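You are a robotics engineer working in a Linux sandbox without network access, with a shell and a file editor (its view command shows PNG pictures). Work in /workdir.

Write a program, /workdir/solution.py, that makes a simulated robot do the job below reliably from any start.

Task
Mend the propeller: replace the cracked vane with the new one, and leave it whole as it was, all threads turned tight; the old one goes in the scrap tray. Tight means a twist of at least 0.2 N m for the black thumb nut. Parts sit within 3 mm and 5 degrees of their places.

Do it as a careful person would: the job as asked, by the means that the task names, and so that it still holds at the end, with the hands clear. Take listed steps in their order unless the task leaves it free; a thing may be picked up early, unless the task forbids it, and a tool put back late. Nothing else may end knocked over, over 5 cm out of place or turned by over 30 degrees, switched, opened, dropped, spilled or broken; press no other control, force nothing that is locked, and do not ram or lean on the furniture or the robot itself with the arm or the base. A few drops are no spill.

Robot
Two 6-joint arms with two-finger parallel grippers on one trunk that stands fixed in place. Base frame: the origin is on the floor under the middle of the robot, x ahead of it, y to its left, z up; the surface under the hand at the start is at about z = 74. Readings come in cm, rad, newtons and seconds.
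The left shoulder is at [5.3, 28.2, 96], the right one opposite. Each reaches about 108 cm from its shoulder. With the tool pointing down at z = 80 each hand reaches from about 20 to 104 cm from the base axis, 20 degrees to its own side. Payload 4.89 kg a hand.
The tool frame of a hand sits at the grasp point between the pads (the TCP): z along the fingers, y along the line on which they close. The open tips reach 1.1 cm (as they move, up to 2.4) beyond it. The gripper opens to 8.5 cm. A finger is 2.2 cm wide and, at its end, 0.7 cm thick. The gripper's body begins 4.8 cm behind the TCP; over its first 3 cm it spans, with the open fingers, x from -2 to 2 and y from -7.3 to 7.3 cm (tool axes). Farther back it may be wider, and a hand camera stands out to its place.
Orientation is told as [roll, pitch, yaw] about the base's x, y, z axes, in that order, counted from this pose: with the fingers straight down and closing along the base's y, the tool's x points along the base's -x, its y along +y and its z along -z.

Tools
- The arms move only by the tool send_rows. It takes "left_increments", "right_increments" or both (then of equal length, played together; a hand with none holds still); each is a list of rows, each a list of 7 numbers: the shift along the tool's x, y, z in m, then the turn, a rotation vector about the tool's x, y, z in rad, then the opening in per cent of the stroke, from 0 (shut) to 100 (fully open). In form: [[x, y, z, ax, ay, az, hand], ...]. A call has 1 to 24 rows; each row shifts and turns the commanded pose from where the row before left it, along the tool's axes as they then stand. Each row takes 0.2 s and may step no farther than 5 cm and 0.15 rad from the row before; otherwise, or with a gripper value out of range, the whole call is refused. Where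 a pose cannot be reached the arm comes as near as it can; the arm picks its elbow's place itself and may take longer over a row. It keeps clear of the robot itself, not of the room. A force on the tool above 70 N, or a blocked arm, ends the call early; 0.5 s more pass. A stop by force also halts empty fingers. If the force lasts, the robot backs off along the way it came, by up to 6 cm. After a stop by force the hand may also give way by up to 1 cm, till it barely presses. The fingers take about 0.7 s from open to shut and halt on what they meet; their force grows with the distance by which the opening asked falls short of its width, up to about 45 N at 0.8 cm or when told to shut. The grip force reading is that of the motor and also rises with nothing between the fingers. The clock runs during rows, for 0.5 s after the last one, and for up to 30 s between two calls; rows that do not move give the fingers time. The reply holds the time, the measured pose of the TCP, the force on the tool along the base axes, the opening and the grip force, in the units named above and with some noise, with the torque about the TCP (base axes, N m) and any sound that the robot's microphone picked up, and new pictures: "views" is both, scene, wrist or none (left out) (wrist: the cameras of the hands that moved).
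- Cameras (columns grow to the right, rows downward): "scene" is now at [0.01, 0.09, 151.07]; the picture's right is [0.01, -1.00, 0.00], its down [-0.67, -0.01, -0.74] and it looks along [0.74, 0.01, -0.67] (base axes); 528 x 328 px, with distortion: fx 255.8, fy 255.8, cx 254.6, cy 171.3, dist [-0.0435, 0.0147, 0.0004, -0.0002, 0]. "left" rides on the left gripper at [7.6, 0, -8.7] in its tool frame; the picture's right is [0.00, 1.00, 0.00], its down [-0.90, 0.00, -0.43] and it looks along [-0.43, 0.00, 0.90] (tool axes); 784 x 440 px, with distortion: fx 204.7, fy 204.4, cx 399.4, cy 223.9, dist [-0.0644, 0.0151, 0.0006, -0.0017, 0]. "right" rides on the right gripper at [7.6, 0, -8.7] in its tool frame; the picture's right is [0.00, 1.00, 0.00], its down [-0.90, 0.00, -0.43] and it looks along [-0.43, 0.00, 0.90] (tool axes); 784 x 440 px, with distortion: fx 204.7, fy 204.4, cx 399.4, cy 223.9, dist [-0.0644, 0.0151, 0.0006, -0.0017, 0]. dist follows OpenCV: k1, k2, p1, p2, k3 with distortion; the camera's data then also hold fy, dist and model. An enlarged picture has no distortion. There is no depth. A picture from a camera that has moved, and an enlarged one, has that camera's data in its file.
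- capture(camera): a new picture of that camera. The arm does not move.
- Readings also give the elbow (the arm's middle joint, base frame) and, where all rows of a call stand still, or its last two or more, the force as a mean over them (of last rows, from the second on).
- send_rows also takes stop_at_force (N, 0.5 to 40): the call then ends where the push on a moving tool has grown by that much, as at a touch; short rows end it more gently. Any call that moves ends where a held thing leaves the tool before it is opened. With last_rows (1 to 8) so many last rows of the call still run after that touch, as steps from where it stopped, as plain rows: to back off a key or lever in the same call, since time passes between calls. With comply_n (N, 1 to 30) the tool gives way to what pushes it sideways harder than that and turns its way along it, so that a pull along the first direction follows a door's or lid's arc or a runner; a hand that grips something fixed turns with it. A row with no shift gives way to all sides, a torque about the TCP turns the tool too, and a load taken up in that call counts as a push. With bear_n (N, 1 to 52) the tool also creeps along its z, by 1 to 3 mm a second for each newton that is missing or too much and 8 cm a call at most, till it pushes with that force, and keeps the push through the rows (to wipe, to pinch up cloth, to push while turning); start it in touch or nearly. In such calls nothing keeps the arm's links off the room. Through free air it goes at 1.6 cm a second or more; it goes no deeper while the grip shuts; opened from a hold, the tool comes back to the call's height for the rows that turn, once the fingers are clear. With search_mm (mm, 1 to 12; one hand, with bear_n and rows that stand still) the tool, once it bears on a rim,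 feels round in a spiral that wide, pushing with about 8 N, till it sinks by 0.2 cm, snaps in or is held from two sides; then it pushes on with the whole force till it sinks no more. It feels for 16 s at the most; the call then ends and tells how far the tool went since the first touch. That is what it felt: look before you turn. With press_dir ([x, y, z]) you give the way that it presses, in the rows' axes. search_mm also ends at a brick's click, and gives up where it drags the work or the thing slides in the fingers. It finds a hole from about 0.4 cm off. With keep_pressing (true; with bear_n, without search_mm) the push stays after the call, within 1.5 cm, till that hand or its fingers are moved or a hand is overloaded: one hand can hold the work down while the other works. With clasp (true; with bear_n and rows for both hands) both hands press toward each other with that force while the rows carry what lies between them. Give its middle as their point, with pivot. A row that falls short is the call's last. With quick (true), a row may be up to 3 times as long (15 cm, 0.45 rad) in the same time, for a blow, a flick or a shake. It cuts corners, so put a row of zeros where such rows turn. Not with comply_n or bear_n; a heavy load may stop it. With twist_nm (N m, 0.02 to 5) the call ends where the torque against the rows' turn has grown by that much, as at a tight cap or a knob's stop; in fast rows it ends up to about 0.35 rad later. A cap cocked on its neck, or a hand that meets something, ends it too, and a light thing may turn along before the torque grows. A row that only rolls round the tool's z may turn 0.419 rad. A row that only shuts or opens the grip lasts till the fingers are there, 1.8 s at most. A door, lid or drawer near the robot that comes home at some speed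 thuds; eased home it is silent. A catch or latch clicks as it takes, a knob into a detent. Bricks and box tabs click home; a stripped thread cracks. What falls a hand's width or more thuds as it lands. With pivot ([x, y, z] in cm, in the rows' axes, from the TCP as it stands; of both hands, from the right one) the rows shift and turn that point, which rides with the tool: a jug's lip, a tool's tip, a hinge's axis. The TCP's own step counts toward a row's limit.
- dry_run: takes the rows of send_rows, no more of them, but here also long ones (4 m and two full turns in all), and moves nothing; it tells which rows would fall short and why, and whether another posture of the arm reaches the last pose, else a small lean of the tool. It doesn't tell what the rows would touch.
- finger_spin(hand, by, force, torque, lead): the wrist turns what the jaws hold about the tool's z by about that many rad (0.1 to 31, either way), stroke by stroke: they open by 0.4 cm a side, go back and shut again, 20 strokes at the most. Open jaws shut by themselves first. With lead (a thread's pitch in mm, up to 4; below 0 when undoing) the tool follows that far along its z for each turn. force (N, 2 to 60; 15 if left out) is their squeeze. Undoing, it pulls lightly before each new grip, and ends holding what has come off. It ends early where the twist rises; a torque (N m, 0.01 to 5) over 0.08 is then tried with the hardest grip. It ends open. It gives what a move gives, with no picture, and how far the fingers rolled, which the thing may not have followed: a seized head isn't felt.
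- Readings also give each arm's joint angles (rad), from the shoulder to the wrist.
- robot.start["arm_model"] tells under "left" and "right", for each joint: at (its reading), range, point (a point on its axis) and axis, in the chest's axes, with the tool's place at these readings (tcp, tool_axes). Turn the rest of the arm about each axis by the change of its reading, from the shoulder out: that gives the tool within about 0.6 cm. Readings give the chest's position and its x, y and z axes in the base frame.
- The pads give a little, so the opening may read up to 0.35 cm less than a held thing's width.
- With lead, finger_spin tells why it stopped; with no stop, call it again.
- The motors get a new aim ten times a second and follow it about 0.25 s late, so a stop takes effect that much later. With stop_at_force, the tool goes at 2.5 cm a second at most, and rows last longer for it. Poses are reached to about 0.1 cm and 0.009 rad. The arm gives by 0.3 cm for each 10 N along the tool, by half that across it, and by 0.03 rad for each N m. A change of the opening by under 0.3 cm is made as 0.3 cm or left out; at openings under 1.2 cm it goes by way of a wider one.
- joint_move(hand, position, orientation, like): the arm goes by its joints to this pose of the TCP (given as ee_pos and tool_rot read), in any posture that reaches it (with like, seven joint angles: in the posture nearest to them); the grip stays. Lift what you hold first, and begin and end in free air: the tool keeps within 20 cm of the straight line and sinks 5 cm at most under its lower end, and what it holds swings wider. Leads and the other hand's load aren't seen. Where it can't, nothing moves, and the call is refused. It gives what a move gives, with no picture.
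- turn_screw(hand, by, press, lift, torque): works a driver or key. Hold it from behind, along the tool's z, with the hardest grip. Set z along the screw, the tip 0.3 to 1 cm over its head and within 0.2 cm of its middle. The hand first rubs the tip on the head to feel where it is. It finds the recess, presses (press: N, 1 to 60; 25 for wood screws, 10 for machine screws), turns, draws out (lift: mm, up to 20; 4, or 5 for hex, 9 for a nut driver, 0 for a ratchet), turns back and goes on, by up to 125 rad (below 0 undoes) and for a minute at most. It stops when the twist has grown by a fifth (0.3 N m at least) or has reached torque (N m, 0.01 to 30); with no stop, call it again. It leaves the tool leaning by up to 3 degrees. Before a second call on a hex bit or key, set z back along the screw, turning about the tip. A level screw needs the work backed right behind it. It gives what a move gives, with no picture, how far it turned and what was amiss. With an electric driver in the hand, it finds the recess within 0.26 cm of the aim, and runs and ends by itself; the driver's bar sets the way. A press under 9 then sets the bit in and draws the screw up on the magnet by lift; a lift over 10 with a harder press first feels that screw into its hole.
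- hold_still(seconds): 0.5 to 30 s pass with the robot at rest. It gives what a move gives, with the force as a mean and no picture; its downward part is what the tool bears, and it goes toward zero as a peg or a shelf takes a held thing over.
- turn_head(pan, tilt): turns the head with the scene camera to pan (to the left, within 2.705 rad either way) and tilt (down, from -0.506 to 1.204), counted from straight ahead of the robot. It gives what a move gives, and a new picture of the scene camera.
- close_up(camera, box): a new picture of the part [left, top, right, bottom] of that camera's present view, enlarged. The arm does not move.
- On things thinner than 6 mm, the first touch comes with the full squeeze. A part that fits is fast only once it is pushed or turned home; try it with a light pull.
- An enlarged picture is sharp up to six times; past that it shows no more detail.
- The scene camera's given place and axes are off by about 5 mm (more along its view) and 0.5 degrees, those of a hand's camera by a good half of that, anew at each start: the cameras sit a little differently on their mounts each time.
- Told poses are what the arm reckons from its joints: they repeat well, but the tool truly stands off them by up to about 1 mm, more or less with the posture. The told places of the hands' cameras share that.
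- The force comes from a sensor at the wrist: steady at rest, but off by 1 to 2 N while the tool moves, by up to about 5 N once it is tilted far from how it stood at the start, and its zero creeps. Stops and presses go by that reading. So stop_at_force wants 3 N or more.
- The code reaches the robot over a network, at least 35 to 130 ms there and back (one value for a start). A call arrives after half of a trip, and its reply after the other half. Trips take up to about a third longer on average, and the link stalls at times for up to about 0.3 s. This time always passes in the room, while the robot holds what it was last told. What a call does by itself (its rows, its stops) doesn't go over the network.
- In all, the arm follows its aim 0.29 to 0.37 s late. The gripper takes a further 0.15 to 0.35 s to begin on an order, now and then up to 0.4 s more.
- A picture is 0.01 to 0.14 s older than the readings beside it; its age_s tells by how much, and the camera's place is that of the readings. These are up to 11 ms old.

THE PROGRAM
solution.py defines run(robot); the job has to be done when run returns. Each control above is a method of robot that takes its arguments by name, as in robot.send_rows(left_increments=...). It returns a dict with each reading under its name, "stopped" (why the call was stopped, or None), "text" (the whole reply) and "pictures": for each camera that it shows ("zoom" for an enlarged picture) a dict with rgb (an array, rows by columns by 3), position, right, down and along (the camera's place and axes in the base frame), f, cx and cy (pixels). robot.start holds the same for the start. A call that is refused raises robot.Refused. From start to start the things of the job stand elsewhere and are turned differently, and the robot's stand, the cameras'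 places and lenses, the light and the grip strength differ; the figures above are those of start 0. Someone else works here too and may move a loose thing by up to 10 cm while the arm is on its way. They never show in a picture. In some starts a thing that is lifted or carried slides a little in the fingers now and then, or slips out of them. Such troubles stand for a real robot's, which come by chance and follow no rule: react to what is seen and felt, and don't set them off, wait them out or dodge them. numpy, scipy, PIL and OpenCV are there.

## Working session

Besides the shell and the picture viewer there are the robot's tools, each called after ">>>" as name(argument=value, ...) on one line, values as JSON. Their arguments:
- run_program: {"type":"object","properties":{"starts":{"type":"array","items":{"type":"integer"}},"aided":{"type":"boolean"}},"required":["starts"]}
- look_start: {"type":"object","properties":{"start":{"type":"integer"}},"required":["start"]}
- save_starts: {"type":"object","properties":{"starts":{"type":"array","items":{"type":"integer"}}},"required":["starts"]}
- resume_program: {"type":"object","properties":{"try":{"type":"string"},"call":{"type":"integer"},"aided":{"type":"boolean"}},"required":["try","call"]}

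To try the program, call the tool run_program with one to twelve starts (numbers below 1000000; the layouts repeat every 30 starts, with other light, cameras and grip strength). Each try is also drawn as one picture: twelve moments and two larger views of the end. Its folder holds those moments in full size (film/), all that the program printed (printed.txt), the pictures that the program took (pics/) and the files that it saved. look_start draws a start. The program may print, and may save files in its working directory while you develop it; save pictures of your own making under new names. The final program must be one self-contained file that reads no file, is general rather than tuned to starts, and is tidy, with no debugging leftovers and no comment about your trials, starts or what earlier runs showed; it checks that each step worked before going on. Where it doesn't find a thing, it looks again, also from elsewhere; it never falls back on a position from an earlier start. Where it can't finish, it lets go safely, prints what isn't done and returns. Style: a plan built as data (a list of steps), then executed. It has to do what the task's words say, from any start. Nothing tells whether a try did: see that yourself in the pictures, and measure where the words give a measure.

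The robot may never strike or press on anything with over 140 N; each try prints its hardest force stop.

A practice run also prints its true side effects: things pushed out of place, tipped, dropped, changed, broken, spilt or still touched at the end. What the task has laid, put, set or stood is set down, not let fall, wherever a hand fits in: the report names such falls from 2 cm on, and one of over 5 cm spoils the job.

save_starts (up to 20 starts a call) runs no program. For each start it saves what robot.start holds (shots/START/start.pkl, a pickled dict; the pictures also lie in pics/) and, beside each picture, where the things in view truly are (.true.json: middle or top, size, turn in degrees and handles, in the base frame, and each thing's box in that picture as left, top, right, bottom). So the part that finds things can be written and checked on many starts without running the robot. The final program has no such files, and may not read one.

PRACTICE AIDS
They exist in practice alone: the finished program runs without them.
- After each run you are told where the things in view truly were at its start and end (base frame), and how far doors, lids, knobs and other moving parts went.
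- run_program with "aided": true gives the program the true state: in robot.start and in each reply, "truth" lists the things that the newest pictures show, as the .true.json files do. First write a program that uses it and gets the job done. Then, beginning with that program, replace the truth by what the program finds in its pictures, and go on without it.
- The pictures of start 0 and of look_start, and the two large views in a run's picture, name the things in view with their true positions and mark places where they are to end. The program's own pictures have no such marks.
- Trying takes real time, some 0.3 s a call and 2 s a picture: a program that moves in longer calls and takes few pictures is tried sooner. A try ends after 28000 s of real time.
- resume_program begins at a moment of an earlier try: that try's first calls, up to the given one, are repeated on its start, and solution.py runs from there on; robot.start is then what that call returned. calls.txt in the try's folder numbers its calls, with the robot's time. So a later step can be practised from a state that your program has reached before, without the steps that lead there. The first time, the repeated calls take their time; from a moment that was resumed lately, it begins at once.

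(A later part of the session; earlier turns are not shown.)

```bash
cd /workdir && cat src/b_vision.py
```

```text
# ---------------------------------------------------------------------- vision

class View:
    """A picture, its camera, and the bodies that stand in its way."""

    def __init__(self, picture, correction=None, screens=()):
        self.rgb = picture["rgb"].astype(np.float32)
        self.told = np.eye(4)
        self.told[:3] = np.column_stack([picture[key] for key in ("right", "down", "along", "position")])
        self.camera = self.told if correction is None else self.told @ correction
        self.reaches = (1.2, 0.7, 0.4) if correction is None else (0.8, 0.4, 0.2, 0.12)
        self.focal = np.array([picture["f"], picture.get("fy", picture["f"])])
        self.centre = np.array([picture["cx"], picture["cy"]])
        self.distortion = picture.get("dist")
        self.clear = np.ones(self.rgb.shape[:2], np.uint8)
        self.inks = {}
        self.screen(screens)

    def screen(self, bodies):
        """Leave out the parts of the picture that these convex bodies cover."""
        for body in bodies:
            if apply(inverse(self.camera), body)[:, 2].min() > 1:
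                fill(self.clear, self.project(body), 0)

    def project(self, points, camera=None):
        local = apply(inverse(self.camera if camera is None else camera), points)
        flat = local[..., :2] / np.maximum(local[..., 2:], 0.3)
        if self.distortion is not None:
            k1, k2, p1, p2, k3 = self.distortion
            x, y = np.clip(flat[..., 0], -4, 4), np.clip(flat[..., 1], -4, 4)
            r2 = x * x + y * y
            gain = 1 + r2 * (k1 + r2 * (k2 + r2 * k3))
            flat = np.stack([x * gain + 2 * p1 * x * y + p2 * (r2 + 2 * x * x),
                             y * gain + 2 * p2 * x * y + p1 * (r2 + 2 * y * y)], -1)
        return self.centre + self.focal * flat

    def scale(self, points):
        """Pixels per cm at these points."""
        return self.focal[0] / np.maximum(apply(inverse(self.camera), points)[..., 2], 0.3)

    def sharpness(self, points):
        """A measure of how well the picture shows these points; 0 where it does not."""
        pixels = self.project(np.atleast_2d(points))
        clear = self.sample(self.clear.astype(np.float32), pixels.reshape(-1, *pixels.shape[-2:])) > 0.99
        slant = 1 + np.sum(((pixels - self.centre) / self.focal) ** 2, -1)
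        return np.squeeze(clear * self.scale(points) / slant)

    def ink(self, name):
        """A channel that is about 1 higher inside a part of that ink than outside it."""
        if name not in self.inks:
            red, green, blue = cv2.split(self.rgb)
            if name in ("yellow", "blade"):
                channel = (red - blue) / 130
            elif name == "grey":
                channel = np.log(red + 25) * 1.3
            elif name == "bore":
                channel = -np.log(red + green + blue + 25) * 1.5
            elif name == "red":
                channel = np.log((red + 10) / (green + 10)) * 0.6
            elif name == "black":
                most, least = self.rgb.max(2) + 12, self.rgb.min(2) + 12
                channel = 1.5 * least / most - 0.9 * np.log(most)
            else:
                channel = -np.log(red + green + blue + 45)
            self.inks[name] = channel
        return self.inks[name]

    def sample(self, image, pixels):
        pixels = np.clip(pixels, -1e4, 1e4).astype(np.float32)
        return cv2.remap(image, pixels[..., 0], pixels[..., 1], cv2.INTER_LINEAR)


def fill(image, pixels, value):
    hull = cv2.convexHull(np.round(np.clip(pixels, -8000, 8000) * 8).astype(np.int32))
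    cv2.fillConvexPoly(image, hull, value, shift=3)


def closed(mask, size):
    """The mask with its gaps of less than size cells filled."""
    padded = np.pad(mask.astype(np.uint8), size)
    return cv2.morphologyEx(padded, cv2.MORPH_CLOSE, np.ones((size, size), np.uint8))[size:-size, size:-size] > 0


def colours(rgb):
    red, green, blue = np.moveaxis(rgb + 8.0, -1, 0)
    warm, cool = np.log(red / green), np.log(blue / green)
    glare = (green > 215) & (warm > 0) & (cool < -0.12)
    bench = (warm < -0.2) & (cool < -0.04)
    dark, neutral = (1.2 * np.percentile(green[bench], 75), 0.55 * np.median(warm[bench])) if bench.any() else (72, -0.2)
    return {"green": bench,
            "green or blue": warm < -0.2,
            "yellow": (warm > -0.05) & (warm < 0.6) & (cool < -0.5) & (red > 60) | glare,
            "red": (warm > 0.7) & (red > 45),
            "grey": (abs(warm) < 0.2) & (abs(cool) < 0.35) & (green > 55),
            "black": (warm > neutral) & (warm < 0.45) & (cool > -0.45) & (np.maximum(red, blue) < dark)}


class Plan:
    """Pictures laid onto a level plane: a map of colours, with rows along x and columns along y."""

    def __init__(self, views, centre, half, z, scale):
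        self.scale, self.z = scale, z
        half = np.broadcast_to(half, 2)
        self.corner = np.array(centre[:2]) - half
        rows, columns = np.indices((2 * half * scale).astype(int) + 1)
        self.points = np.dstack([self.corner[0] + rows / scale, self.corner[1] + columns / scale,
                                 np.full(rows.shape, z)])
        self.seen = np.zeros(rows.shape, bool)
        rgb = np.zeros(rows.shape + (3,), np.float32)
        sharpest = np.zeros(rows.shape)
        for view in views:
            pixels, sharpness = view.project(self.points), view.sharpness(self.points)
            better = sharpness > sharpest
            blur = max(0.5, 0.4 * float(view.scale([*centre[:2], z])) / scale)
            rgb[better] = view.sample(cv2.GaussianBlur(view.rgb, (0, 0), min(blur, 6)), pixels)[better]
            sharpest[better] = sharpness[better]
            self.seen |= better
        self.rgb = rgb
        self.colour = {name: mask & self.seen for name, mask in colours(rgb).items()}

    def hide(self, mask):
        self.seen &= ~mask
        self.colour = {name: found & self.seen for name, found in self.colour.items()}

    def match(self, patches, yaws, allowed, ground, fringe):
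        """The best (score, pose) for patches [(points, colour)] with the ground's colour beyond their fringe."""
        size = int((max(np.hypot(*points[:, :2].T).max() for points, _ in patches) + fringe + 2) * self.scale)
        best = (-1.0, None)

        def count(mask, canvas):
            return cv2.filter2D(mask.astype(np.float32), -1, canvas.astype(np.float32),
                                borderType=cv2.BORDER_CONSTANT)

        for yaw in yaws:
            stencil = {}
            for points, colour in patches:
                canvas = stencil.setdefault(colour, np.zeros((2 * size + 1,) * 2, np.uint8))
                fill(canvas, size + apply(pose(yaw=yaw), points)[:, 1::-1] * self.scale, 1)
            body = np.max(list(stencil.values()), 0)
            distance = cv2.distanceTransform(1 - body, cv2.DIST_L2, 5) / self.scale
            border = (distance > fringe) & (distance < fringe + 1.4)
            inside = sum(count(self.colour[name], canvas) for name, canvas in stencil.items())
            inside /= count(self.seen, body) + 0.2 * body.sum()
            around = count(self.colour[ground], border) / (count(self.seen, border) + 0.2 * border.sum())
            score = cv2.GaussianBlur(1.44 * inside * around, (0, 0), 0.1 + 0.6 * fringe * self.scale)
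            score[~allowed] = -1
            cell = np.unravel_index(score.argmax(), score.shape)
            if score[cell] > best[0]:
                best = (float(score[cell]), pose(*self.points[cell][:2], BENCH, yaw))
        return best

    def at(self, layer, points):
        """The values of one of the map's layers at these points; those of its border beyond it."""
        cells = np.round((points[..., :2] - self.corner) * self.scale).clip(0, np.array(layer.shape) - 1).astype(int)
        return layer[cells[..., 0], cells[..., 1]]

    def distance(self, point):
        return np.hypot(self.points[..., 0] - point[0], self.points[..., 1] - point[1])

    def within(self, point, distance):
        return self.distance(point) <= distance

    def depth(self, mask):
        """How far each place lies inside the mask."""
        return distance_transform_edt(np.pad(mask, 1))[1:-1, 1:-1] / self.scale


def outline(view, parts, frame):
    """Visible outline points of the parts: (ink, points in the parts' frame, outward normals in the picture)."""
    shapes = [view.project(apply(frame, part.points)) for part in parts]
    height, width = view.clear.shape
    polygons = [cv2.convexHull(shape.astype(np.float32), returnPoints=False)[:, 0] for shape in shapes]
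    for index, part in enumerate(parts):
        if part.ink is None:
            continue
        first, second = polygons[index], np.roll(polygons[index], -1)
        sides = shapes[index][second] - shapes[index][first]
        lengths = np.linalg.norm(sides, axis=1) + 1e-9
        run = np.r_[0, np.cumsum(lengths)]
        scale = float(view.scale(apply(frame, part.points.mean(0))))
        stations = np.linspace(0, run[-1], int(np.clip(run[-1] / max(3, 0.15 * scale), 12, 70)), endpoint=False)
        stations += 0.5 * stations[1]
        side = np.searchsorted(run, stations) - 1
        share = ((stations - run[side]) / lengths[side])[:, None]
        points = part.points[first[side]] * (1 - share) + part.points[second[side]] * share
        pixels = view.project(apply(frame, points))
        normals = (sides / lengths[:, None])[side] @ [[0, -1], [1, 0]]
        normals *= np.sign(np.sum(normals * (pixels - shapes[index].mean(0)), 1))[:, None]
        mask = view.clear.copy()
        for other, shape in zip(parts, shapes):
            if other is not part and (other.layer >= part.layer or {other.ink, part.ink} == {"yellow", "blade"}):
                fill(mask, shape, 0)
        keep = np.all((pixels > 4) & (pixels < [width - 5, height - 5]), 1)
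        for step in (1.5, 1.5 + 0.12 * scale):
            keep &= view.sample(mask, (pixels + step * normals)[None])[0] > 0
        if keep.any():
            yield part.ink, points[keep], normals[keep]


def find_edges(view, ink, pixels, normals, reach):
    """How far along its normal each outline point's edge lies, in pixels; NaN where none shows."""
    steps = np.linspace(-1, 1, 41)
    reach = np.maximum(reach, 3.0)
    line = pixels[:, None] + (reach[:, None] * steps * 1.25)[..., None] * normals[:, None]
    across = (normals @ [[0, 1], [-1, 0]])[:, None]
    profile = np.mean([view.sample(view.ink(ink), line + k * across) for k in (-1.5, 0, 1.5)], 0)
    spacing = float(np.median(reach)) * 1.25 / 20
    width = max(1.0, 1.1 / spacing)
    drop = -gaussian_filter1d(profile, width, axis=1, order=1, mode="nearest") * width * 2.5
    peak = np.clip((drop * (1 - 0.6 * steps ** 2)).argmax(1), 1, 39)
    rows = np.arange(len(peak))
    before, here, after = drop[rows, peak - 1], drop[rows, peak], drop[rows, peak + 1]
    fraction = np.clip(0.5 * (after - before) / np.maximum(2 * here - before - after, 1e-6), -1, 1)
    offsets = (peak + fraction - 20) / 20 * reach * 1.25
    return np.where((here > 0.12) & (abs(offsets) < 1.1 * reach), offsets, np.nan)


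Fit = namedtuple("Fit", "pose share count correction")
WEIGHTS = {"blade": 0.25, "black": 1.5, "hole": 1.5, "bore": 1.5}
CAMERA_SPREAD = np.array([0.3, 0.3, 0.4, 0.006, 0.006, 0.006])


def fit(views, parts, start, spread, reaches=(0.5, 0.25, 0.12), calibrate=False):
    """Lay the parts' outline on the edges in the views.

    spread says how far each of the six freedoms may be off start, in the parts' frame (0 holds it).
    share tells how much of the visible outline was found.  calibrate also solves for the camera's mount.
    """
    spread = np.r_[spread, CAMERA_SPREAD if calibrate else np.zeros(6)]
    loose = spread > 0
    values = np.zeros(12)
    mount = inverse(views[0].told) @ views[0].camera

    def misses(free, marks):
        trial = np.zeros(12)
        trial[loose] = free
        frame, correction = start @ twist(trial[:6]), mount @ twist(trial[6:])
        return np.concatenate([np.sum((view.project(apply(frame, points), view.told @ correction) - targets)
                                      * normals, 1) / scale for view, points, normals, targets, scale in marks])

    share = count = 0
    for reach in reaches:
        frame, marks, weights, count = start @ twist(values[:6]), [], [], 0
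        for view in views:
            view.camera = view.told @ mount @ twist(values[6:])
            for ink, points, normals in outline(view, parts, frame):
                pixels, scale = view.project(apply(frame, points)), view.scale(apply(frame, points))
                slack = 0.3 if ink == "blade" else 0
                offsets = find_edges(view, ink, pixels, normals, max(reach, slack) * scale)
                found = ~np.isnan(offsets)
                count += len(found)
                marks.append((view, points[found], normals[found],
                              (pixels + offsets[:, None] * normals)[found], scale[found]))
                weights.append(np.full(found.sum(), WEIGHTS.get(ink, 1.0)))
        if sum(map(len, weights)) < 8:
            return Fit(frame, 0.0, count, mount)
        weights = np.concatenate(weights)
        noise = 0.3 * reach

        def cost(free):
            errors = misses(free, marks) * weights / noise
            softened = np.sign(errors) * np.sqrt(np.log1p(errors ** 2))
            return np.r_[softened, free / spread[loose]]

        values[loose] = least_squares(cost, values[loose], x_scale=spread[loose], max_nfev=20).x
        share = float(np.sum(abs(misses(values[loose], marks)) * np.minimum(weights, 1) < 0.6 * reach)) / count
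    return Fit(start @ twist(values[:6]), share, count, mount @ twist(values[6:]))


def novelty(view, colour, known, bench):
    """A picture that is high where the colour shows though no known body of it stands, and low where it lacks.

    known lists (points of a convex body, colour); bench is the map on which "open" marks where to look.
    """
    areas = {shade: np.zeros_like(view.clear) for shade in ("yellow", "grey", "black", "red", "blue")}
    for points, shade in known:
        if apply(inverse(view.camera), points)[:, 2].min() > 1:
            fill(areas[shade], view.project(grown(points, 0.15)), 1)
    covered, hub = np.any(list(areas.values()), 0), areas["grey"] > 0
    rgb = cv2.GaussianBlur(view.rgb, (0, 0), 1.0)
    shows = colours(rgb)[colour]
    if colour == "black" and hub.any():
        shows &= ~hub | (rgb[..., 1] < 0.6 * np.percentile(rgb[..., 1][hub], 75))
    pixels = np.dstack(np.indices(view.clear.shape)[::-1])
    rays = np.dstack([(pixels - view.centre) / view.focal, np.ones(view.clear.shape)]) @ view.camera[:3, :3].T
    ground = place(view.camera) + rays * (BENCH - view.camera[2, 3]) / np.minimum(rays[..., 2:], -0.01)
    fresh = np.where(areas[colour], 0.0 if colour == "black" else 0.3, bench.at(bench.colour["open"], ground) | covered)
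    value = np.where(shows, fresh, np.where(covered, -0.3, -1.0))
    return (value * view.clear).astype(np.float32)


def guess_poses(views, images, points, near, distance, steepest, solids):
    """Poses outside the solids at which a body's points fall on the high parts of the images: [(score, pose)]."""
    random = np.random.default_rng(0)
    middle, count = points.mean(0), 12000
    size = np.linalg.norm(points - middle, axis=1).max()
    spots = np.c_[near[:2] + random.uniform(-distance, distance, (count, 2)), random.uniform(-1, 3, count)]
    tilts = np.arccos(random.uniform(math.cos(steepest), 1, count))
    yaws = random.uniform(-math.pi, math.pi, (2, count))
    turns = Rotation.from_euler("ZYZ", np.c_[yaws[0], tilts, yaws[1]]).as_matrix()
    for step in np.geomspace(0.4 * math.sqrt(size), 0.05, 12):
        spots[:, 2] = np.clip(spots[:, 2], 0, 3.6)
        offsets = (points - middle) @ turns.transpose(0, 2, 1)
        centres = np.c_[spots[:, :2], BENCH + spots[:, 2] - offsets[..., 2].min(1)]
        blurred = [cv2.GaussianBlur(image, (0, 0), max(0.7, 0.5 * step * float(view.scale(near))))
                   for view, image in zip(views, images)]
        scores = np.mean([view.sample(image, view.project(centres[:, None] + offsets)).mean(1)
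                          for view, image in zip(views, blurred)], 0)
        scores[turns[:, 2, 2] < math.cos(steepest)] = -1
        order = np.argsort(-scores)
        kinds = np.round(np.c_[centres / size, 2.5 * turns[:, :, 2], turns[:, :2, 0]])[order]
        best = order[np.sort(np.unique(kinds, axis=0, return_index=True)[1])[:900]]
        best = best[~buried((centres[best, None] + offsets[best])[:, ::len(points) // 10], solids)]
        rivals = np.tril(np.linalg.norm(centres[best, None] - centres[best], axis=2) < 2.5, -1).sum(1)
        best = best[rivals < 10][:50]
        guesses = [(scores[k], pose(*centres[k]) @ twist(np.r_[0, 0, 0, cv2.Rodrigues(turns[k])[0][:, 0]])
                    @ pose(*-middle)) for k in best]
        parents = np.repeat(best, 60)
        noise = step * random.normal(size=(len(parents), 6)) * (np.arange(len(parents)) % 60 > 0)[:, None]
        noise *= random.uniform(0.2, 1, (len(parents), 1))
        spots, turns = spots[parents] + noise[:, :3], turned(noise[:, 3:] * 1.5 / size) @ turns[parents]
    return guesses


def crack_share(view, vane):
    """How much of the blade is covered by dark lines; None if too little of it is in sight."""
    face = np.array([[blade_point(a, b) for b in np.linspace(-0.8, 0.8, 5)] for a in np.linspace(0.1, 0.92, 5)])
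    pixels = view.project(apply(vane, cv2.resize(face, (90, 150))))
    seen = view.sample(view.clear, pixels) > 0
    if seen.mean() < 0.6:
        return None
    red = cv2.GaussianBlur(view.sample(view.rgb[..., 0], pixels), (0, 0), 0.7)
    around = cv2.morphologyEx(red, cv2.MORPH_CLOSE, np.ones((9, 9), np.uint8))
    return float(np.mean(((red < 0.68 * around) & (around > 60))[seen]))
```

```bash
cd /workdir && cat src/c_arm.py
```

```text
# ------------------------------------------------------------------------ arms

ROW_SHIFT, ROW_TURN, ROW_ROLL, CALL_ROWS = 4.8, 0.145, 0.415, 24
STILL = np.zeros(6)
JOINTS = [0, 1, 3, 4, 5, 6]
ELBOW_BEND = 0.28


class Body:
    """The robot, its newest readings and its two arms."""

    def __init__(self, robot):
        self.robot = robot
        self.readings = dict(robot.start)
        self.left, self.right = Arm(self, "left"), Arm(self, "right")

    def call(self, control, **arguments):
        try:
            reply = getattr(self.robot, control)(**arguments)
        except self.robot.Refused as refusal:
            raise Trouble(f"{control} was refused: {refusal}") from refusal
        self.readings.update(reply)
        return reply

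    def screens(self, cargo=True):
        """The bodies that may stand in a camera's way."""
        arms = (self.left, self.right)
        bodies = [apply(arm.pose, body) for arm in arms for body in hand_bodies(arm.gap)]
        return bodies + [apply(arm.cargo_pose, grown(part.points, 0.25))
                         for arm in arms if cargo and arm.cargo for part in arm.cargo.parts()]

    def other(self, arm):
        return self.left if arm is self.right else self.right


class Arm:
    def __init__(self, body, side):
        self.body, self.side = body, side
        start = body.robot.start
        model = start["arm_model"][side]
        chest = np.eye(4)
        chest[:3] = np.column_stack([*start["chest axes"], start["chest position"]])
        self.rest_angles = np.array(model["at"])[JOINTS]
        self.limits = np.array(model["range"])[JOINTS]
        self.axes = np.array(model["axis"])[JOINTS] @ chest[:3, :3].T
        self.pivots = apply(chest, np.array(model["point"])[JOINTS])
        self.shoulder = self.pivots[0]
        self.rest = self.pose
        self.lens = View(start["pictures"][side])
        self.mount = inverse(self.rest) @ self.lens.told
        self.correction, self.asked_gap = None, FULL_GAP
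        self.cargo = self.held = None       # the thing in the fingers, and its pose in the tool frame

    def reading(self, name):
        return np.array(self.body.readings[f"{self.side}_{name}"], float)

    @property
    def pose(self):
        return pose(*self.reading("ee_pos"), *self.reading("tool_rot")[::-1]) @ FINGERS_DOWN

    @property
    def gap(self):
        return float(self.reading("finger_gap"))

    @property
    def yaw(self):
        return tool_yaw(self.pose)

    def azimuth(self, point):
        """The tool's yaw over this point with the last joint in the middle of its range."""
        sideways = (self.pivots[-1] - self.shoulder) @ self.axes[1]
        return bearing(self.shoulder, point) - math.asin(sideways / max(apart(self.shoulder, point), 20.0))

    def upright(self, point, z, turn=0.0):
        """The fingers-down pose over the point, turned from the middle of the last joint's range."""
        return tool([point[0], point[1], z], self.azimuth(point) + turn)

    # .................................................................... reach

    def forward(self, angles):
        chain, columns = np.eye(4), []
        for axis, pivot, change in zip(self.axes, self.pivots, angles - self.rest_angles):
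            columns.append((chain[:3, :3] @ axis, apply(chain, pivot)))
            joint = np.eye(4)
            joint[:3, :3] = cv2.Rodrigues(axis * change)[0]
            joint[:3, 3] = pivot - joint[:3, :3] @ pivot
            chain = chain @ joint
        tip = chain @ self.rest
        axes, pivots = map(np.array, zip(*columns))
        return tip, np.c_[np.cross(axes, tip[:3, 3] - pivots) / 30, axes].T

    def solve(self, target):
        """Joint angles for the pose in the arm's usual posture, and what is left of the way there."""
        angles = self.rest_angles.copy()
        swing = self.azimuth(place(target)) - self.azimuth(place(self.rest))
        angles[0] += swing * self.axes[0][2]
        angles[5] += wrap(tool_yaw(target) - tool_yaw(self.rest) - swing) * self.axes[5][2]
        for _ in range(40):
            tip, jacobian = self.forward(angles)
            miss = np.r_[(target[:3, 3] - tip[:3, 3]) / 30, cv2.Rodrigues(target[:3, :3] @ tip[:3, :3].T)[0][:, 0]]
            if np.linalg.norm(miss) < 1e-3:
                break
            step = np.linalg.solve(jacobian.T @ jacobian + 1e-3 * np.eye(6), jacobian.T @ miss)
            angles += step * min(1.0, 0.4 / abs(step).max())
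            angles[2] = max(angles[2], 0.1)
        angles[5] = wrap(angles[5])
        return angles, float(np.linalg.norm(miss))

    def stretches_to(self, target):
        angles, miss = self.solve(target)
        return miss < 2e-3 and angles[2] > ELBOW_BEND

    def reaches(self, *targets, spare=0.05):
        """Whether the arm gets to all these poses with room left in every joint."""
        def within_limits(angles):
            return np.all((angles > self.limits[:, 0] + spare) & (angles < self.limits[:, 1] - spare))

        return all(apart(self.shoulder, place(target) - 24 * target[:3, 2]) < 96 and self.stretches_to(target)
                   and within_limits(self.solve(target)[0]) for target in targets)

    def drawn_in(self, frame):
        """The pose, shifted toward the shoulder as far as it has to be to lie within reach."""
        inward = bearing(place(frame), self.shoulder)
        shifted = (pose(pull * math.cos(inward), pull * math.sin(inward)) @ frame for pull in np.arange(0, 25, 0.5))
        return next(filter(self.stretches_to, shifted), frame)

    # ................................................................... moving

    def send(self, rows, **options):
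        """Play rows of [shift in cm, turn] at the opening last asked; tell why they stopped, if they did."""
        opening = 100 * min(self.asked_gap, FULL_GAP) / FULL_GAP
        rows = [[*map(float, np.array(row[:3]) / 100), *map(float, row[3:]), opening] for row in rows]
        stopped = None
        for first in range(0, len(rows), CALL_ROWS):
            reply = self.body.call("send_rows", **{f"{self.side}_increments": rows[first:first + CALL_ROWS]},
                                   **options)
            stopped = reply["stopped"]
            if stopped:
                break
        if self.cargo:
            if stopped and "left the tool" in stopped:
                self.body.call("hold_still", seconds=1.0)
            if self.gap < 0.6 * self.cargo.width:
                thing, self.cargo = self.cargo, None
                thing.dropped(self.pose @ self.held)
                raise Lost(f"the {thing.name} slipped out of the fingers")
        return stopped

    def leg(self, start, end, step, wrist):
        """Poses along a straight line, turning the way that the last joint allows."""
        first, last = tool_yaw(start), tool_yaw(end)
        turn = wrap(last - first)
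        angles = self.solve(end)[0]
        joint_turn = (angles[0] - wrist[0]) * self.axes[0][2] + (angles[5] - wrist[1]) * self.axes[5][2]
        turn += 2 * math.pi * round((joint_turn - turn) / (2 * math.pi))
        lean = turned(-first * UP) @ start[:3, :3]
        change = Rotation.from_matrix(lean.T @ turned(-last * UP) @ end[:3, :3]).as_rotvec()
        shift, swing = place(end) - place(start), abs(turn) + np.linalg.norm(change)
        count = max(1, math.ceil(max(np.linalg.norm(shift) / step, swing / ROW_TURN)))
        poses = []
        for share in np.arange(1, count) / count:
            between = pose(*(place(start) + share * shift))
            between[:3, :3] = turned((first + share * turn) * UP) @ lean @ turned(share * change)
            poses.append(self.drawn_in(between) if swing > 0.3 else between)
        return poses + [end], angles[[0, 5]]

    def path(self, targets, step):
        poses, wrist = [self.pose], self.reading("joint angles")[[0, 6]]
        for target in targets:
            leg, wrist = self.leg(poses[-1], target, step, wrist)
            poses += leg
        return poses

    def follow(self, poses, **options):
        """Go through the poses, the first of which is the present one."""
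        rows = []
        for before, after in zip(poses, poses[1:]):
            row = untwist(inverse(before) @ after)
            count = max(1, math.ceil(np.linalg.norm(row[:3]) / ROW_SHIFT))
            rows += [np.r_[row[:3] / count, 0, 0, 0]] * (count - 1) + [np.r_[row[:3] / count, row[3:]]]
        return self.send(rows if options else rows + [STILL], **options)

    def miss(self, target):
        return float(np.linalg.norm(place(target) - place(self.pose)))

    def move(self, *targets, step=4.0, gap=None):
        """Go through free air."""
        if gap is not None:
            self.asked_gap = gap
        self.travel(self.path(targets, step))

    def travel(self, poses):
        stopped = self.follow(poses)
        if stopped and "left the tool" not in stopped:
            raise Trouble(f"the {self.side} arm was {stopped}")
        if 0.4 < self.miss(poses[-1]) < 3.0:
            self.follow(self.path(poses[-1:], 1.0))
        if self.miss(poses[-1]) > 1.0:
            raise Trouble(f"the {self.side} arm did not get to {np.round(place(poses[-1]))}")

    def settle(self, target, within, tries=5):
        """Close in on the pose, as far as the plan view goes."""
        for _ in range(tries):
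            if apart(place(target), place(self.pose)) < within and self.miss(target) < within + 0.12:
                return
            self.follow(self.path([target], 1.0))

    def feel(self, target, force=4.0, step=0.1):
        """Go slowly until something is touched; tell whether it was."""
        return bool(self.follow(self.path([target], step), stop_at_force=force))

    def wiggle_down(self, z):
        """Bear down lightly and sway from side to side until the tool is below z; tell whether it is."""
        for sway in (0.12, 0.22, 0.22, 0.12):
            if self.pose[2, 3] > z:
                steps = np.diff(sway * np.sin(np.linspace(0, 4 * math.pi, 17)))
                self.send([[0, step, 0, 0, 0, 0] for step in steps], bear_n=4, press_dir=(-self.pose[2, :3]).tolist())
        return self.pose[2, 3] <= z

    def lift(self, z, step=1.5):
        if self.pose[2, 3] < z:
            self.move(at_height(self.pose, z), step=step)

    def roll(self, angle, gap, rise=0.0, pace=ROW_ROLL, **options):
        """Set the fingers, then turn the upright tool about itself; positive is clockwise from above."""
        wait = [] if gap == self.asked_gap else [STILL]
        self.asked_gap = gap
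        count = max(1, math.ceil(abs(angle) / pace))
        return self.send(wait + [[0, 0, -rise / count, 0, 0, angle / count]] * count, **options)

    def room_to_roll(self, direction):
        """How far the last joint can still go, clockwise (1) or the other way (-1)."""
        return self.limits[5, 1] - 0.1 + direction * self.axes[5][2] * self.reading("joint angles")[6]

    def open(self, gap):
        self.asked_gap, self.cargo = gap, None
        self.send([STILL] * 2)

    def grip(self, width, slack=0.25):
        self.asked_gap = 0.0
        self.send([STILL] * 2)
        if self.reading("finger_force") < 15 or self.gap > width + slack:
            self.body.call("hold_still", seconds=0.7)
        if abs(self.gap - width) > slack:
            raise Lost(f"the fingers shut to {self.gap:.1f} cm instead of {width:.1f}")

    def take(self, thing):
        """Note that the fingers now hold the thing, which lies where it was last seen."""
        self.cargo, self.held, thing.astray = thing, inverse(self.pose) @ thing.pose, True

    def carrying(self, frame):
        """The tool pose that puts the held thing at this pose."""
        return frame @ inverse(self.held)

    @property
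    def cargo_pose(self):
        return self.pose @ self.held

    def load(self):
        """The downward pull on the tool at rest, N."""
        self.body.call("hold_still", seconds=0.6)
        return -float(self.reading("mean force")[2])

    # .................................................................. looking

    def view(self):
        picture = self.body.call("capture", camera=self.side)["pictures"][self.side]
        return View(picture, self.correction, self.body.screens())

    def look(self, point, radius, at_cargo=False):
        """An enlarged picture of what lies within radius of the point."""
        camera = self.pose @ self.mount
        height, width = self.lens.clear.shape
        depth = max(apply(inverse(camera), point)[2], 1.0)
        half = np.clip(self.lens.focal[0] * radius / depth, height / 12, height / 2) * np.array([width / height, 1])
        middle = np.clip(self.lens.project(point, camera), half, [width, height] - half)
        corners = [int(round(value)) for value in (*(middle - half), *(middle + half))]
        picture = self.body.call("close_up", camera=self.side, box=corners)["pictures"]["zoom"]
        return View(picture, self.correction, self.body.screens(cargo=not at_cargo))
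```

```bash
cd /workdir && cat src/d_things.py
```

```text
# ---------------------------------------------------------------------- things

LEVEL = (1.0, 1.0, 0, 0, 0, 0.1)
HOLDER_FLOOR = 0.76
BOSS_GRIP = 3.3                 # from the plate's underside up to the tool
COLOURS = {"yellow": "yellow", "blade": "yellow", "grey": "grey", None: "grey", "red": "red",
           "black": "black", "bore": "black", "hole": "black"}
ROUND = np.radians(np.arange(0, 360, 15))

# The tool comes to hold; in shutting to width, the fingers turn the thing as if the tool had come to square.
# drawback tells how much worse the grip is than the best of its kind.
Grip = namedtuple("Grip", "hold square width drawback")


class Thing:
    """Something on the bench: how it looks, and where it was last seen."""

    name, radius, middle, spread, width = "", 5.0, (0, 0, 0), LEVEL, 0.0
    yaws, map_scale, fringe, least_share = (0.0,), 3.0, 0.3, 0.55

    def __init__(self, frame=None):
        self.pose = frame

    @property
    def centre(self):
        return apply(self.pose, self.middle)

    def points(self):
        return np.concatenate([part.points for part in self.parts()])

    def bodies(self):
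        """The convex bodies that it is made of, where it now is: (points, colour)."""
        return [(apply(self.pose, part.points), COLOURS[part.ink]) for part in self.parts()]

    def refine(self, view):
        """The fitted pose, if the view shows the thing about where it is expected."""
        result = fit([view], self.parts(), self.pose, self.spread, view.reaches)
        return result.pose if result.share > self.least_share and result.count > 30 else None

    def spotted(self, frame):
        """Take a rough place from a map."""
        self.pose = frame


class Loose(Thing):
    """Something that the hands carry.  It is astray from being gone for until it is seen where it belongs."""

    astray, colour, steepest, resting = False, "", 0.0, np.eye(4)
    least_room, footprint, elbow_room, heaviest, plain_share = 0.05, 0.0, 0.5, 1.5, 0.45

    def dropped(self, frame):
        """Expect the thing on the bench under this pose."""
        self.pose = pose(*place(frame)[:2], BENCH, heading(frame)) @ self.resting

    def lies_flat(self):
        frame = self.pose @ inverse(self.resting)
        return tilt(frame) < 0.15 and abs(apply(frame, apply(self.resting, self.middle))[2]
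                                          - apply(self.resting, self.middle)[2] - BENCH) < 0.3

    def find(self, views, known, bench, distance):
        """The best fit near the last place, in any attitude, to what is new in the views; None if nothing is."""
        points = surface([part.points for part in self.parts() if COLOURS[part.ink] == self.colour], self.radius / 7)
        images = [novelty(view, self.colour, known, bench) for view in views]
        solids = [half_spaces(body) for body, _ in known if apart(body.mean(0), self.centre) < distance + 12]
        solids.append(np.array([[0, 0, 1, 0.2 - BENCH]]))
        guesses = guess_poses(views, images, points, self.centre, distance, self.steepest, solids)
        guesses, fits = [frame for score, frame in guesses if score > 0.02], self.fits_near(views, [self.pose])
        for _ in range(4):
            fits = [result for result in fits if not buried(apply(result.pose, points), solids)]
            if guesses and all(result.share < 0.85 for result in fits):
                close = [apart(apply(frame, self.middle), apply(guesses[0], self.middle)) < 2.5 for frame in guesses]
                fits += self.fits_near(views, list(itertools.compress(guesses, close)))
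                guesses = [frame for frame, used in zip(guesses, close) if not used]
        fits = [result for result in fits if result.share > 0.3 and not buried(apply(result.pose, points), solids)]
        return max(fits, key=lambda result: result.share, default=None)

    def claims(self):
        """The discs of bench, (middle, radius), that have to be free where it is parked."""
        return [(self.middle, self.footprint)]

    def rests(self, guess):
        """Poses close to the guess in which the thing would lie by itself."""
        return []

    def fit_lying(self, views, start, spread):
        """Fit the outline in all the views, with the spread told about its middle along the base's axes."""
        pivot = pose(*apply(start, self.middle))
        parts = moved([part for part in self.parts() if part.ink not in ("bore", "hole")], inverse(pivot) @ start)
        result = fit(views, parts, pivot, spread)
        return result._replace(pose=result.pose @ inverse(pivot) @ start)

    def fits_near(self, views, guesses):
        """Fits that start from the guesses; a resting pose is preferred to a leaning one."""
        fits = [self.fit_lying(views, start, (0.5, 0.5, 0.05, 0.02, 0.02, 0.3)) for start in self.rests(guesses[0])]
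        for start in guesses[:6] + [result.pose for result in sorted(fits, key=lambda result: -result.share)[:2]]:
            result = self.fit_lying(views, start, (0.5, 0.5, 0.5, 0.3, 0.3, 0.3))
            if apply(result.pose, self.points())[:, 2].min() > BENCH - 0.4:
                fits.append(result._replace(share=result.share - 0.08))
        return fits


class Propeller(Thing):
    """Its x runs along the vane that is to be changed."""

    name, radius, middle = "propeller", 7.5, (0, 0, HUB_TOP)
    yaws = np.radians(np.arange(0, 60, 4))

    def __init__(self):
        super().__init__()
        self.vanes, self.plate_on, self.clamped = set(range(6)), True, True
        self.first_stud, self.dragged = SIXTH / 2, False
        self.nut_rise = {k: 0.0 for k in range(3)}

    def seat(self):
        return pose(z=PLATE_SEAT + (0 if self.clamped else 0.07), yaw=self.first_stud)

    def stud(self, k, z=0.0):
        return pose(yaw=self.first_stud) @ stud_pose(k, z)

    def stud_place(self, k):
        return place(self.pose @ self.stud(k))

    def parts(self):
        parts = [part for k in self.vanes
                 for part in moved(vane_parts(1.5), slot_pose(k, not self.clamped))]
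        if self.plate_on:
            parts += moved(plate_parts(holes=False), self.seat())
        else:
            parts.append(Part(ring(HUB_RADIUS, HUB_TOP - 0.15), "grey", 0))
        for k in range(3):
            if k not in self.nut_rise:
                parts += moved([Part(cylinder(STUD_WIDTH / 2, HUB_TOP, STUD_TOP), None, 6)], self.stud(k))
            else:
                parts += moved(nut_parts(), self.stud(k, NUT_SEAT + self.nut_rise[k]))
        return parts

    def bodies(self):
        hub = cylinder(HUB_RADIUS, 0, PLATE_SEAT + PLATE_THICK if self.plate_on else HUB_TOP)
        return super().bodies() + [(apply(self.pose, hub), "grey")]

    def peaks(self):
        """What stands up from the hub: (place, radius, top)."""
        return [(self.centre, BOSS_WIDTH / 2, BENCH + PLATE_SEAT + BOSS_TOP)] + [
            (self.stud_place(k), NUT_WIDTH / 2, BENCH + NUT_SEAT + NUT_HEIGHT + self.nut_rise[k])
            if k in self.nut_rise else (self.stud_place(k), 0.35, BENCH + STUD_TOP) for k in range(3)]

    def patches(self):
        blade = vane_parts()[-1].points
        return [(apply(slot_pose(k), blade), "yellow") for k in range(6)] + [(ring(HUB_RADIUS, 0), "grey")]

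    def spotted(self, frame):
        sixths = 0 if self.pose is None else round(wrap(heading(self.pose) - heading(frame)) / SIXTH)
        self.pose = frame @ pose(yaw=sixths * SIXTH)


class Plate(Loose):
    name, radius, middle, width = "clamp plate", 6.5, (0, 0, PLATE_THICK), BOSS_WIDTH
    colour, steepest, footprint, heaviest = "grey", 0.9, 6.0, 3.5

    def parts(self):
        return plate_parts(holes=True)

    def points(self):
        return cylinder(HUB_RADIUS, 0, PLATE_THICK)

    def bodies(self):
        return super().bodies() + [(apply(self.pose, self.points()), "grey")]

    def rests(self, guess):
        """Level on the bench, on the hub or on the tops of the studs."""
        return [pose(*place(guess)[:2], BENCH + level) for level in (0, PLATE_SEAT + 0.07, STUD_TOP)]

    def grips(self):
        holds = [self.pose @ tool([0, 0, BOSS_GRIP], yaw, lean) for yaw in ROUND for lean in (0, -0.25, 0.25)]
        return [Grip(hold, hold, BOSS_WIDTH, 3 * tilt(inverse(self.pose) @ hold @ FINGERS_DOWN)) for hold in holds]

    def patches(self):
        return [(ring(HUB_RADIUS, 0), "grey")]

    def refine(self, view):
        disc = fit([view], plate_parts(holes=False), self.pose, (1, 1, 0, 0, 0, 0), (0.8, 0.4, 0.2))
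        if disc.share < 0.55:
            return None
        angles = np.radians(np.arange(360))
        circle = view.project(apply(disc.pose, ring(STUD_CIRCLE, PLATE_THICK, 360)))[None]
        darkness = view.sample(view.ink("hole"), circle)[0]
        spots = gaussian_filter1d(darkness, 2.5, mode="wrap") - gaussian_filter1d(darkness, 10, mode="wrap")
        spots *= cv2.erode(view.sample(view.clear, circle), np.ones((1, 15), np.uint8))[0]
        start = disc.pose @ pose(yaw=angles[spots.reshape(3, 120).sum(0).argmax()])
        result = fit([view], self.parts(), start, LEVEL, (0.25, 0.12))
        return result.pose if result.share > 0.55 else None


class Nut(Loose):
    name, radius, middle, spread, width = "thumb nut", 3.5, (0, 0, 1.4), (1, 1, 0, 0, 0, 0), NUT_WIDTH
    map_scale, least_share = 5.0, 0.7
    colour, steepest, footprint, elbow_room, plain_share = "black", math.pi, 3.8, 2.2, 0.6

    def parts(self):
        return nut_parts()

    def rests(self, guess):
        """On either end or on its side, on the bench or on top of the propeller."""
        middle, poses = apply(guess, self.middle), []
        on_end = [pose(), pose(pitch=math.pi)]
        for attitude in on_end + [pose(yaw=yaw, pitch=pitch) for yaw in ROUND[::3] for pitch in (1.27, math.pi / 2)]:
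            centred = attitude @ pose(*-np.array(self.middle))
            low = apply(centred, self.points())[:, 2].min()
            levels = np.array([0, HUB_TOP, NUT_SEAT, NUT_SEAT + THREAD_LENGTH]) + BENCH - low
            poses.append(pose(*middle[:2], levels[abs(levels - middle[2]).argmin()]) @ centred)
        return poses

    def grips(self):
        """Across whichever end is up, or, if it lies on its side, across the head or from end to end."""
        axis = self.pose[:3, 2]
        along, leans = bearing((0, 0), axis), (-0.5, -0.25, 0, 0.3, 0.6)
        if axis[2] < -0.8:
            ways = [(0.75, NUT_FOOT, yaw, 0.0, (0.0,)) for yaw in ROUND]
        elif axis[2] > 0.96:
            ways = [(1.8, NUT_WIDTH, yaw, 0.0, (0.6, 0.25)) for yaw in ROUND]
        else:
            ways = [(1.8, NUT_WIDTH, along + turn, askew, (0.6, 0.3))
                    for turn in (0, math.pi) for askew in (0, -0.3, 0.3)]
            ways += [(NUT_HEIGHT / 2, NUT_HEIGHT, along + turn, askew, (0.6, 0.2, -0.2))
                     for turn in (-math.pi / 2, math.pi / 2) for askew in (0, -0.25, 0.25) if abs(axis[2]) < 0.4]
        grips = []
        for (level, width, yaw, askew, depths), lean, aside in itertools.product(ways, leans, (0, -0.65, 0.65)):
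            for depth in depths:
                hold, square = (tool(apply(self.pose, [0, 0, level]), yaw + turn, lean)
                                @ pose(x=aside, z=depth - finger_length(width)) for turn in (askew, 0))
                grips.append(Grip(hold, square, width, 3 * abs(askew) + abs(aside) + 2 * (depths[0] - depth)))
        return grips

    def patches(self):
        return [(ring(1.2, 0), "black")]


class Vane(Loose):
    radius, middle, width = 6.0, (4.0, 0, 0.8), NECK_WIDTH
    yaws = np.radians(np.arange(0, 360, 6))
    colour, steepest, least_room, footprint, resting = "yellow", 1.7, -0.25, 7.0, LYING

    def __init__(self, name):
        super().__init__()
        self.name, self.socketed = name, True

    def parts(self):
        return vane_parts(1.5 if self.socketed else 0.0)

    def patches(self):
        return [(part.points, "yellow") for part in vane_parts()]

    def rests(self, guess):
        return [pose(*place(guess)[:2], BENCH, heading(guess)) @ LYING]

    def claims(self):
        return [((1.5, 0, 0), 3.2), ((6, 0, 0), 3.2), ((10, 0, 0), 3.9)]

    def grips(self):
        """By the neck, leaning either way, or by the root's flat faces if it lies on its edge."""
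        ways = [(pinch(pose()), NECK_WIDTH, 0.0)]
        ways += [(tool([1.45 - 0.7 * math.tan(lean), 0, 0.9], 0, lean) @ pose(x=-1.1, z=-2.47), NECK_WIDTH + 0.15, 0.5)
                 for lean in (0, -0.25, -0.5)]
        ways += [(tool([3.35, 0, 1.0], 0, lean) @ pose(x=1.1, z=-2.47), NECK_WIDTH + 0.1, 0.5) for lean in (0.2, 0.6)]
        ways += [(pose(2.2, 0, ROOT_HEIGHT / 2, roll=side * math.pi / 2) @ tool([0, 0, 0], 0, lean) @ pose(z=-2.0),
                  ROOT_HEIGHT, 0.5) for side in (-1, 1) for lean in (-0.3, 0, 0.3)]
        grips, neck = [], pose(z=1.2)
        for (local, width, drawback), askew, turn in itertools.product(ways, (0, -0.2, 0.2, -0.4, 0.4), (0, math.pi)):
            hold, square = (self.pose @ neck @ pose(roll=roll) @ inverse(neck) @ local @ pose(yaw=turn)
                            for roll in (askew, 0))
            grips.append(Grip(hold, square, width, drawback + 4 * abs(askew)))
        return grips

    def refine(self, view):
        level = pose(*place(self.pose), heading(self.pose))
        attitude = inverse(level) @ self.pose
        result = fit([view], moved(self.parts(), attitude), level, LEVEL, view.reaches)
        return result.pose @ attitude if result.share > 0.55 and result.count > 30 else None

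    def spotted(self, frame):
        if self.socketed and self.pose is not None and apart(place(frame), place(self.pose)) > 3:
            self.socketed, self.astray = False, True
        self.pose = frame @ (pose(z=HOLDER_FLOOR) @ SAGGING if self.socketed else LYING)

    def dropped(self, frame):
        self.socketed = False
        super().dropped(frame)


class Tray(Thing):
    name, radius, middle = "scrap tray", 13.0, (0, 0, TRAY_RIM / 2)
    yaws, map_scale, fringe = np.radians(np.arange(0, 180, 6)), 2.0, 1.5

    def parts(self):
        return tray_parts()

    def patches(self):
        return [(tray_parts()[0].points, "red")]

    def bodies(self):
        x, y = TRAY_LENGTH / 2, TRAY_WIDTH / 2
        walls = [box((-x, x), (side * y, side * (y - 0.8)), (0, TRAY_RIM)) for side in (-1, 1)]
        walls += [box((side * x, side * (x - 0.8)), (-y, y), (0, TRAY_RIM)) for side in (-1, 1)]
        return [(apply(self.pose, body), "red") for body in walls + [box((-x, x), (-y, y), (0, TRAY_FLOOR))]]

    def refine(self, view):
        result = fit([view], self.parts(), self.pose, self.spread, (2.0, 1.0, 0.5))
        return result.pose if result.share > 0.55 and result.count > 20 else None

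    def distance(self, points):
        """How far these points lie outside the tray in the plan view; negative inside it."""
        beyond = abs(apply(inverse(self.pose), points)[..., :2]) - [TRAY_LENGTH / 2, TRAY_WIDTH / 2]
        return np.linalg.norm(np.maximum(beyond, 0), axis=-1) + np.minimum(beyond.max(-1), 0)
```

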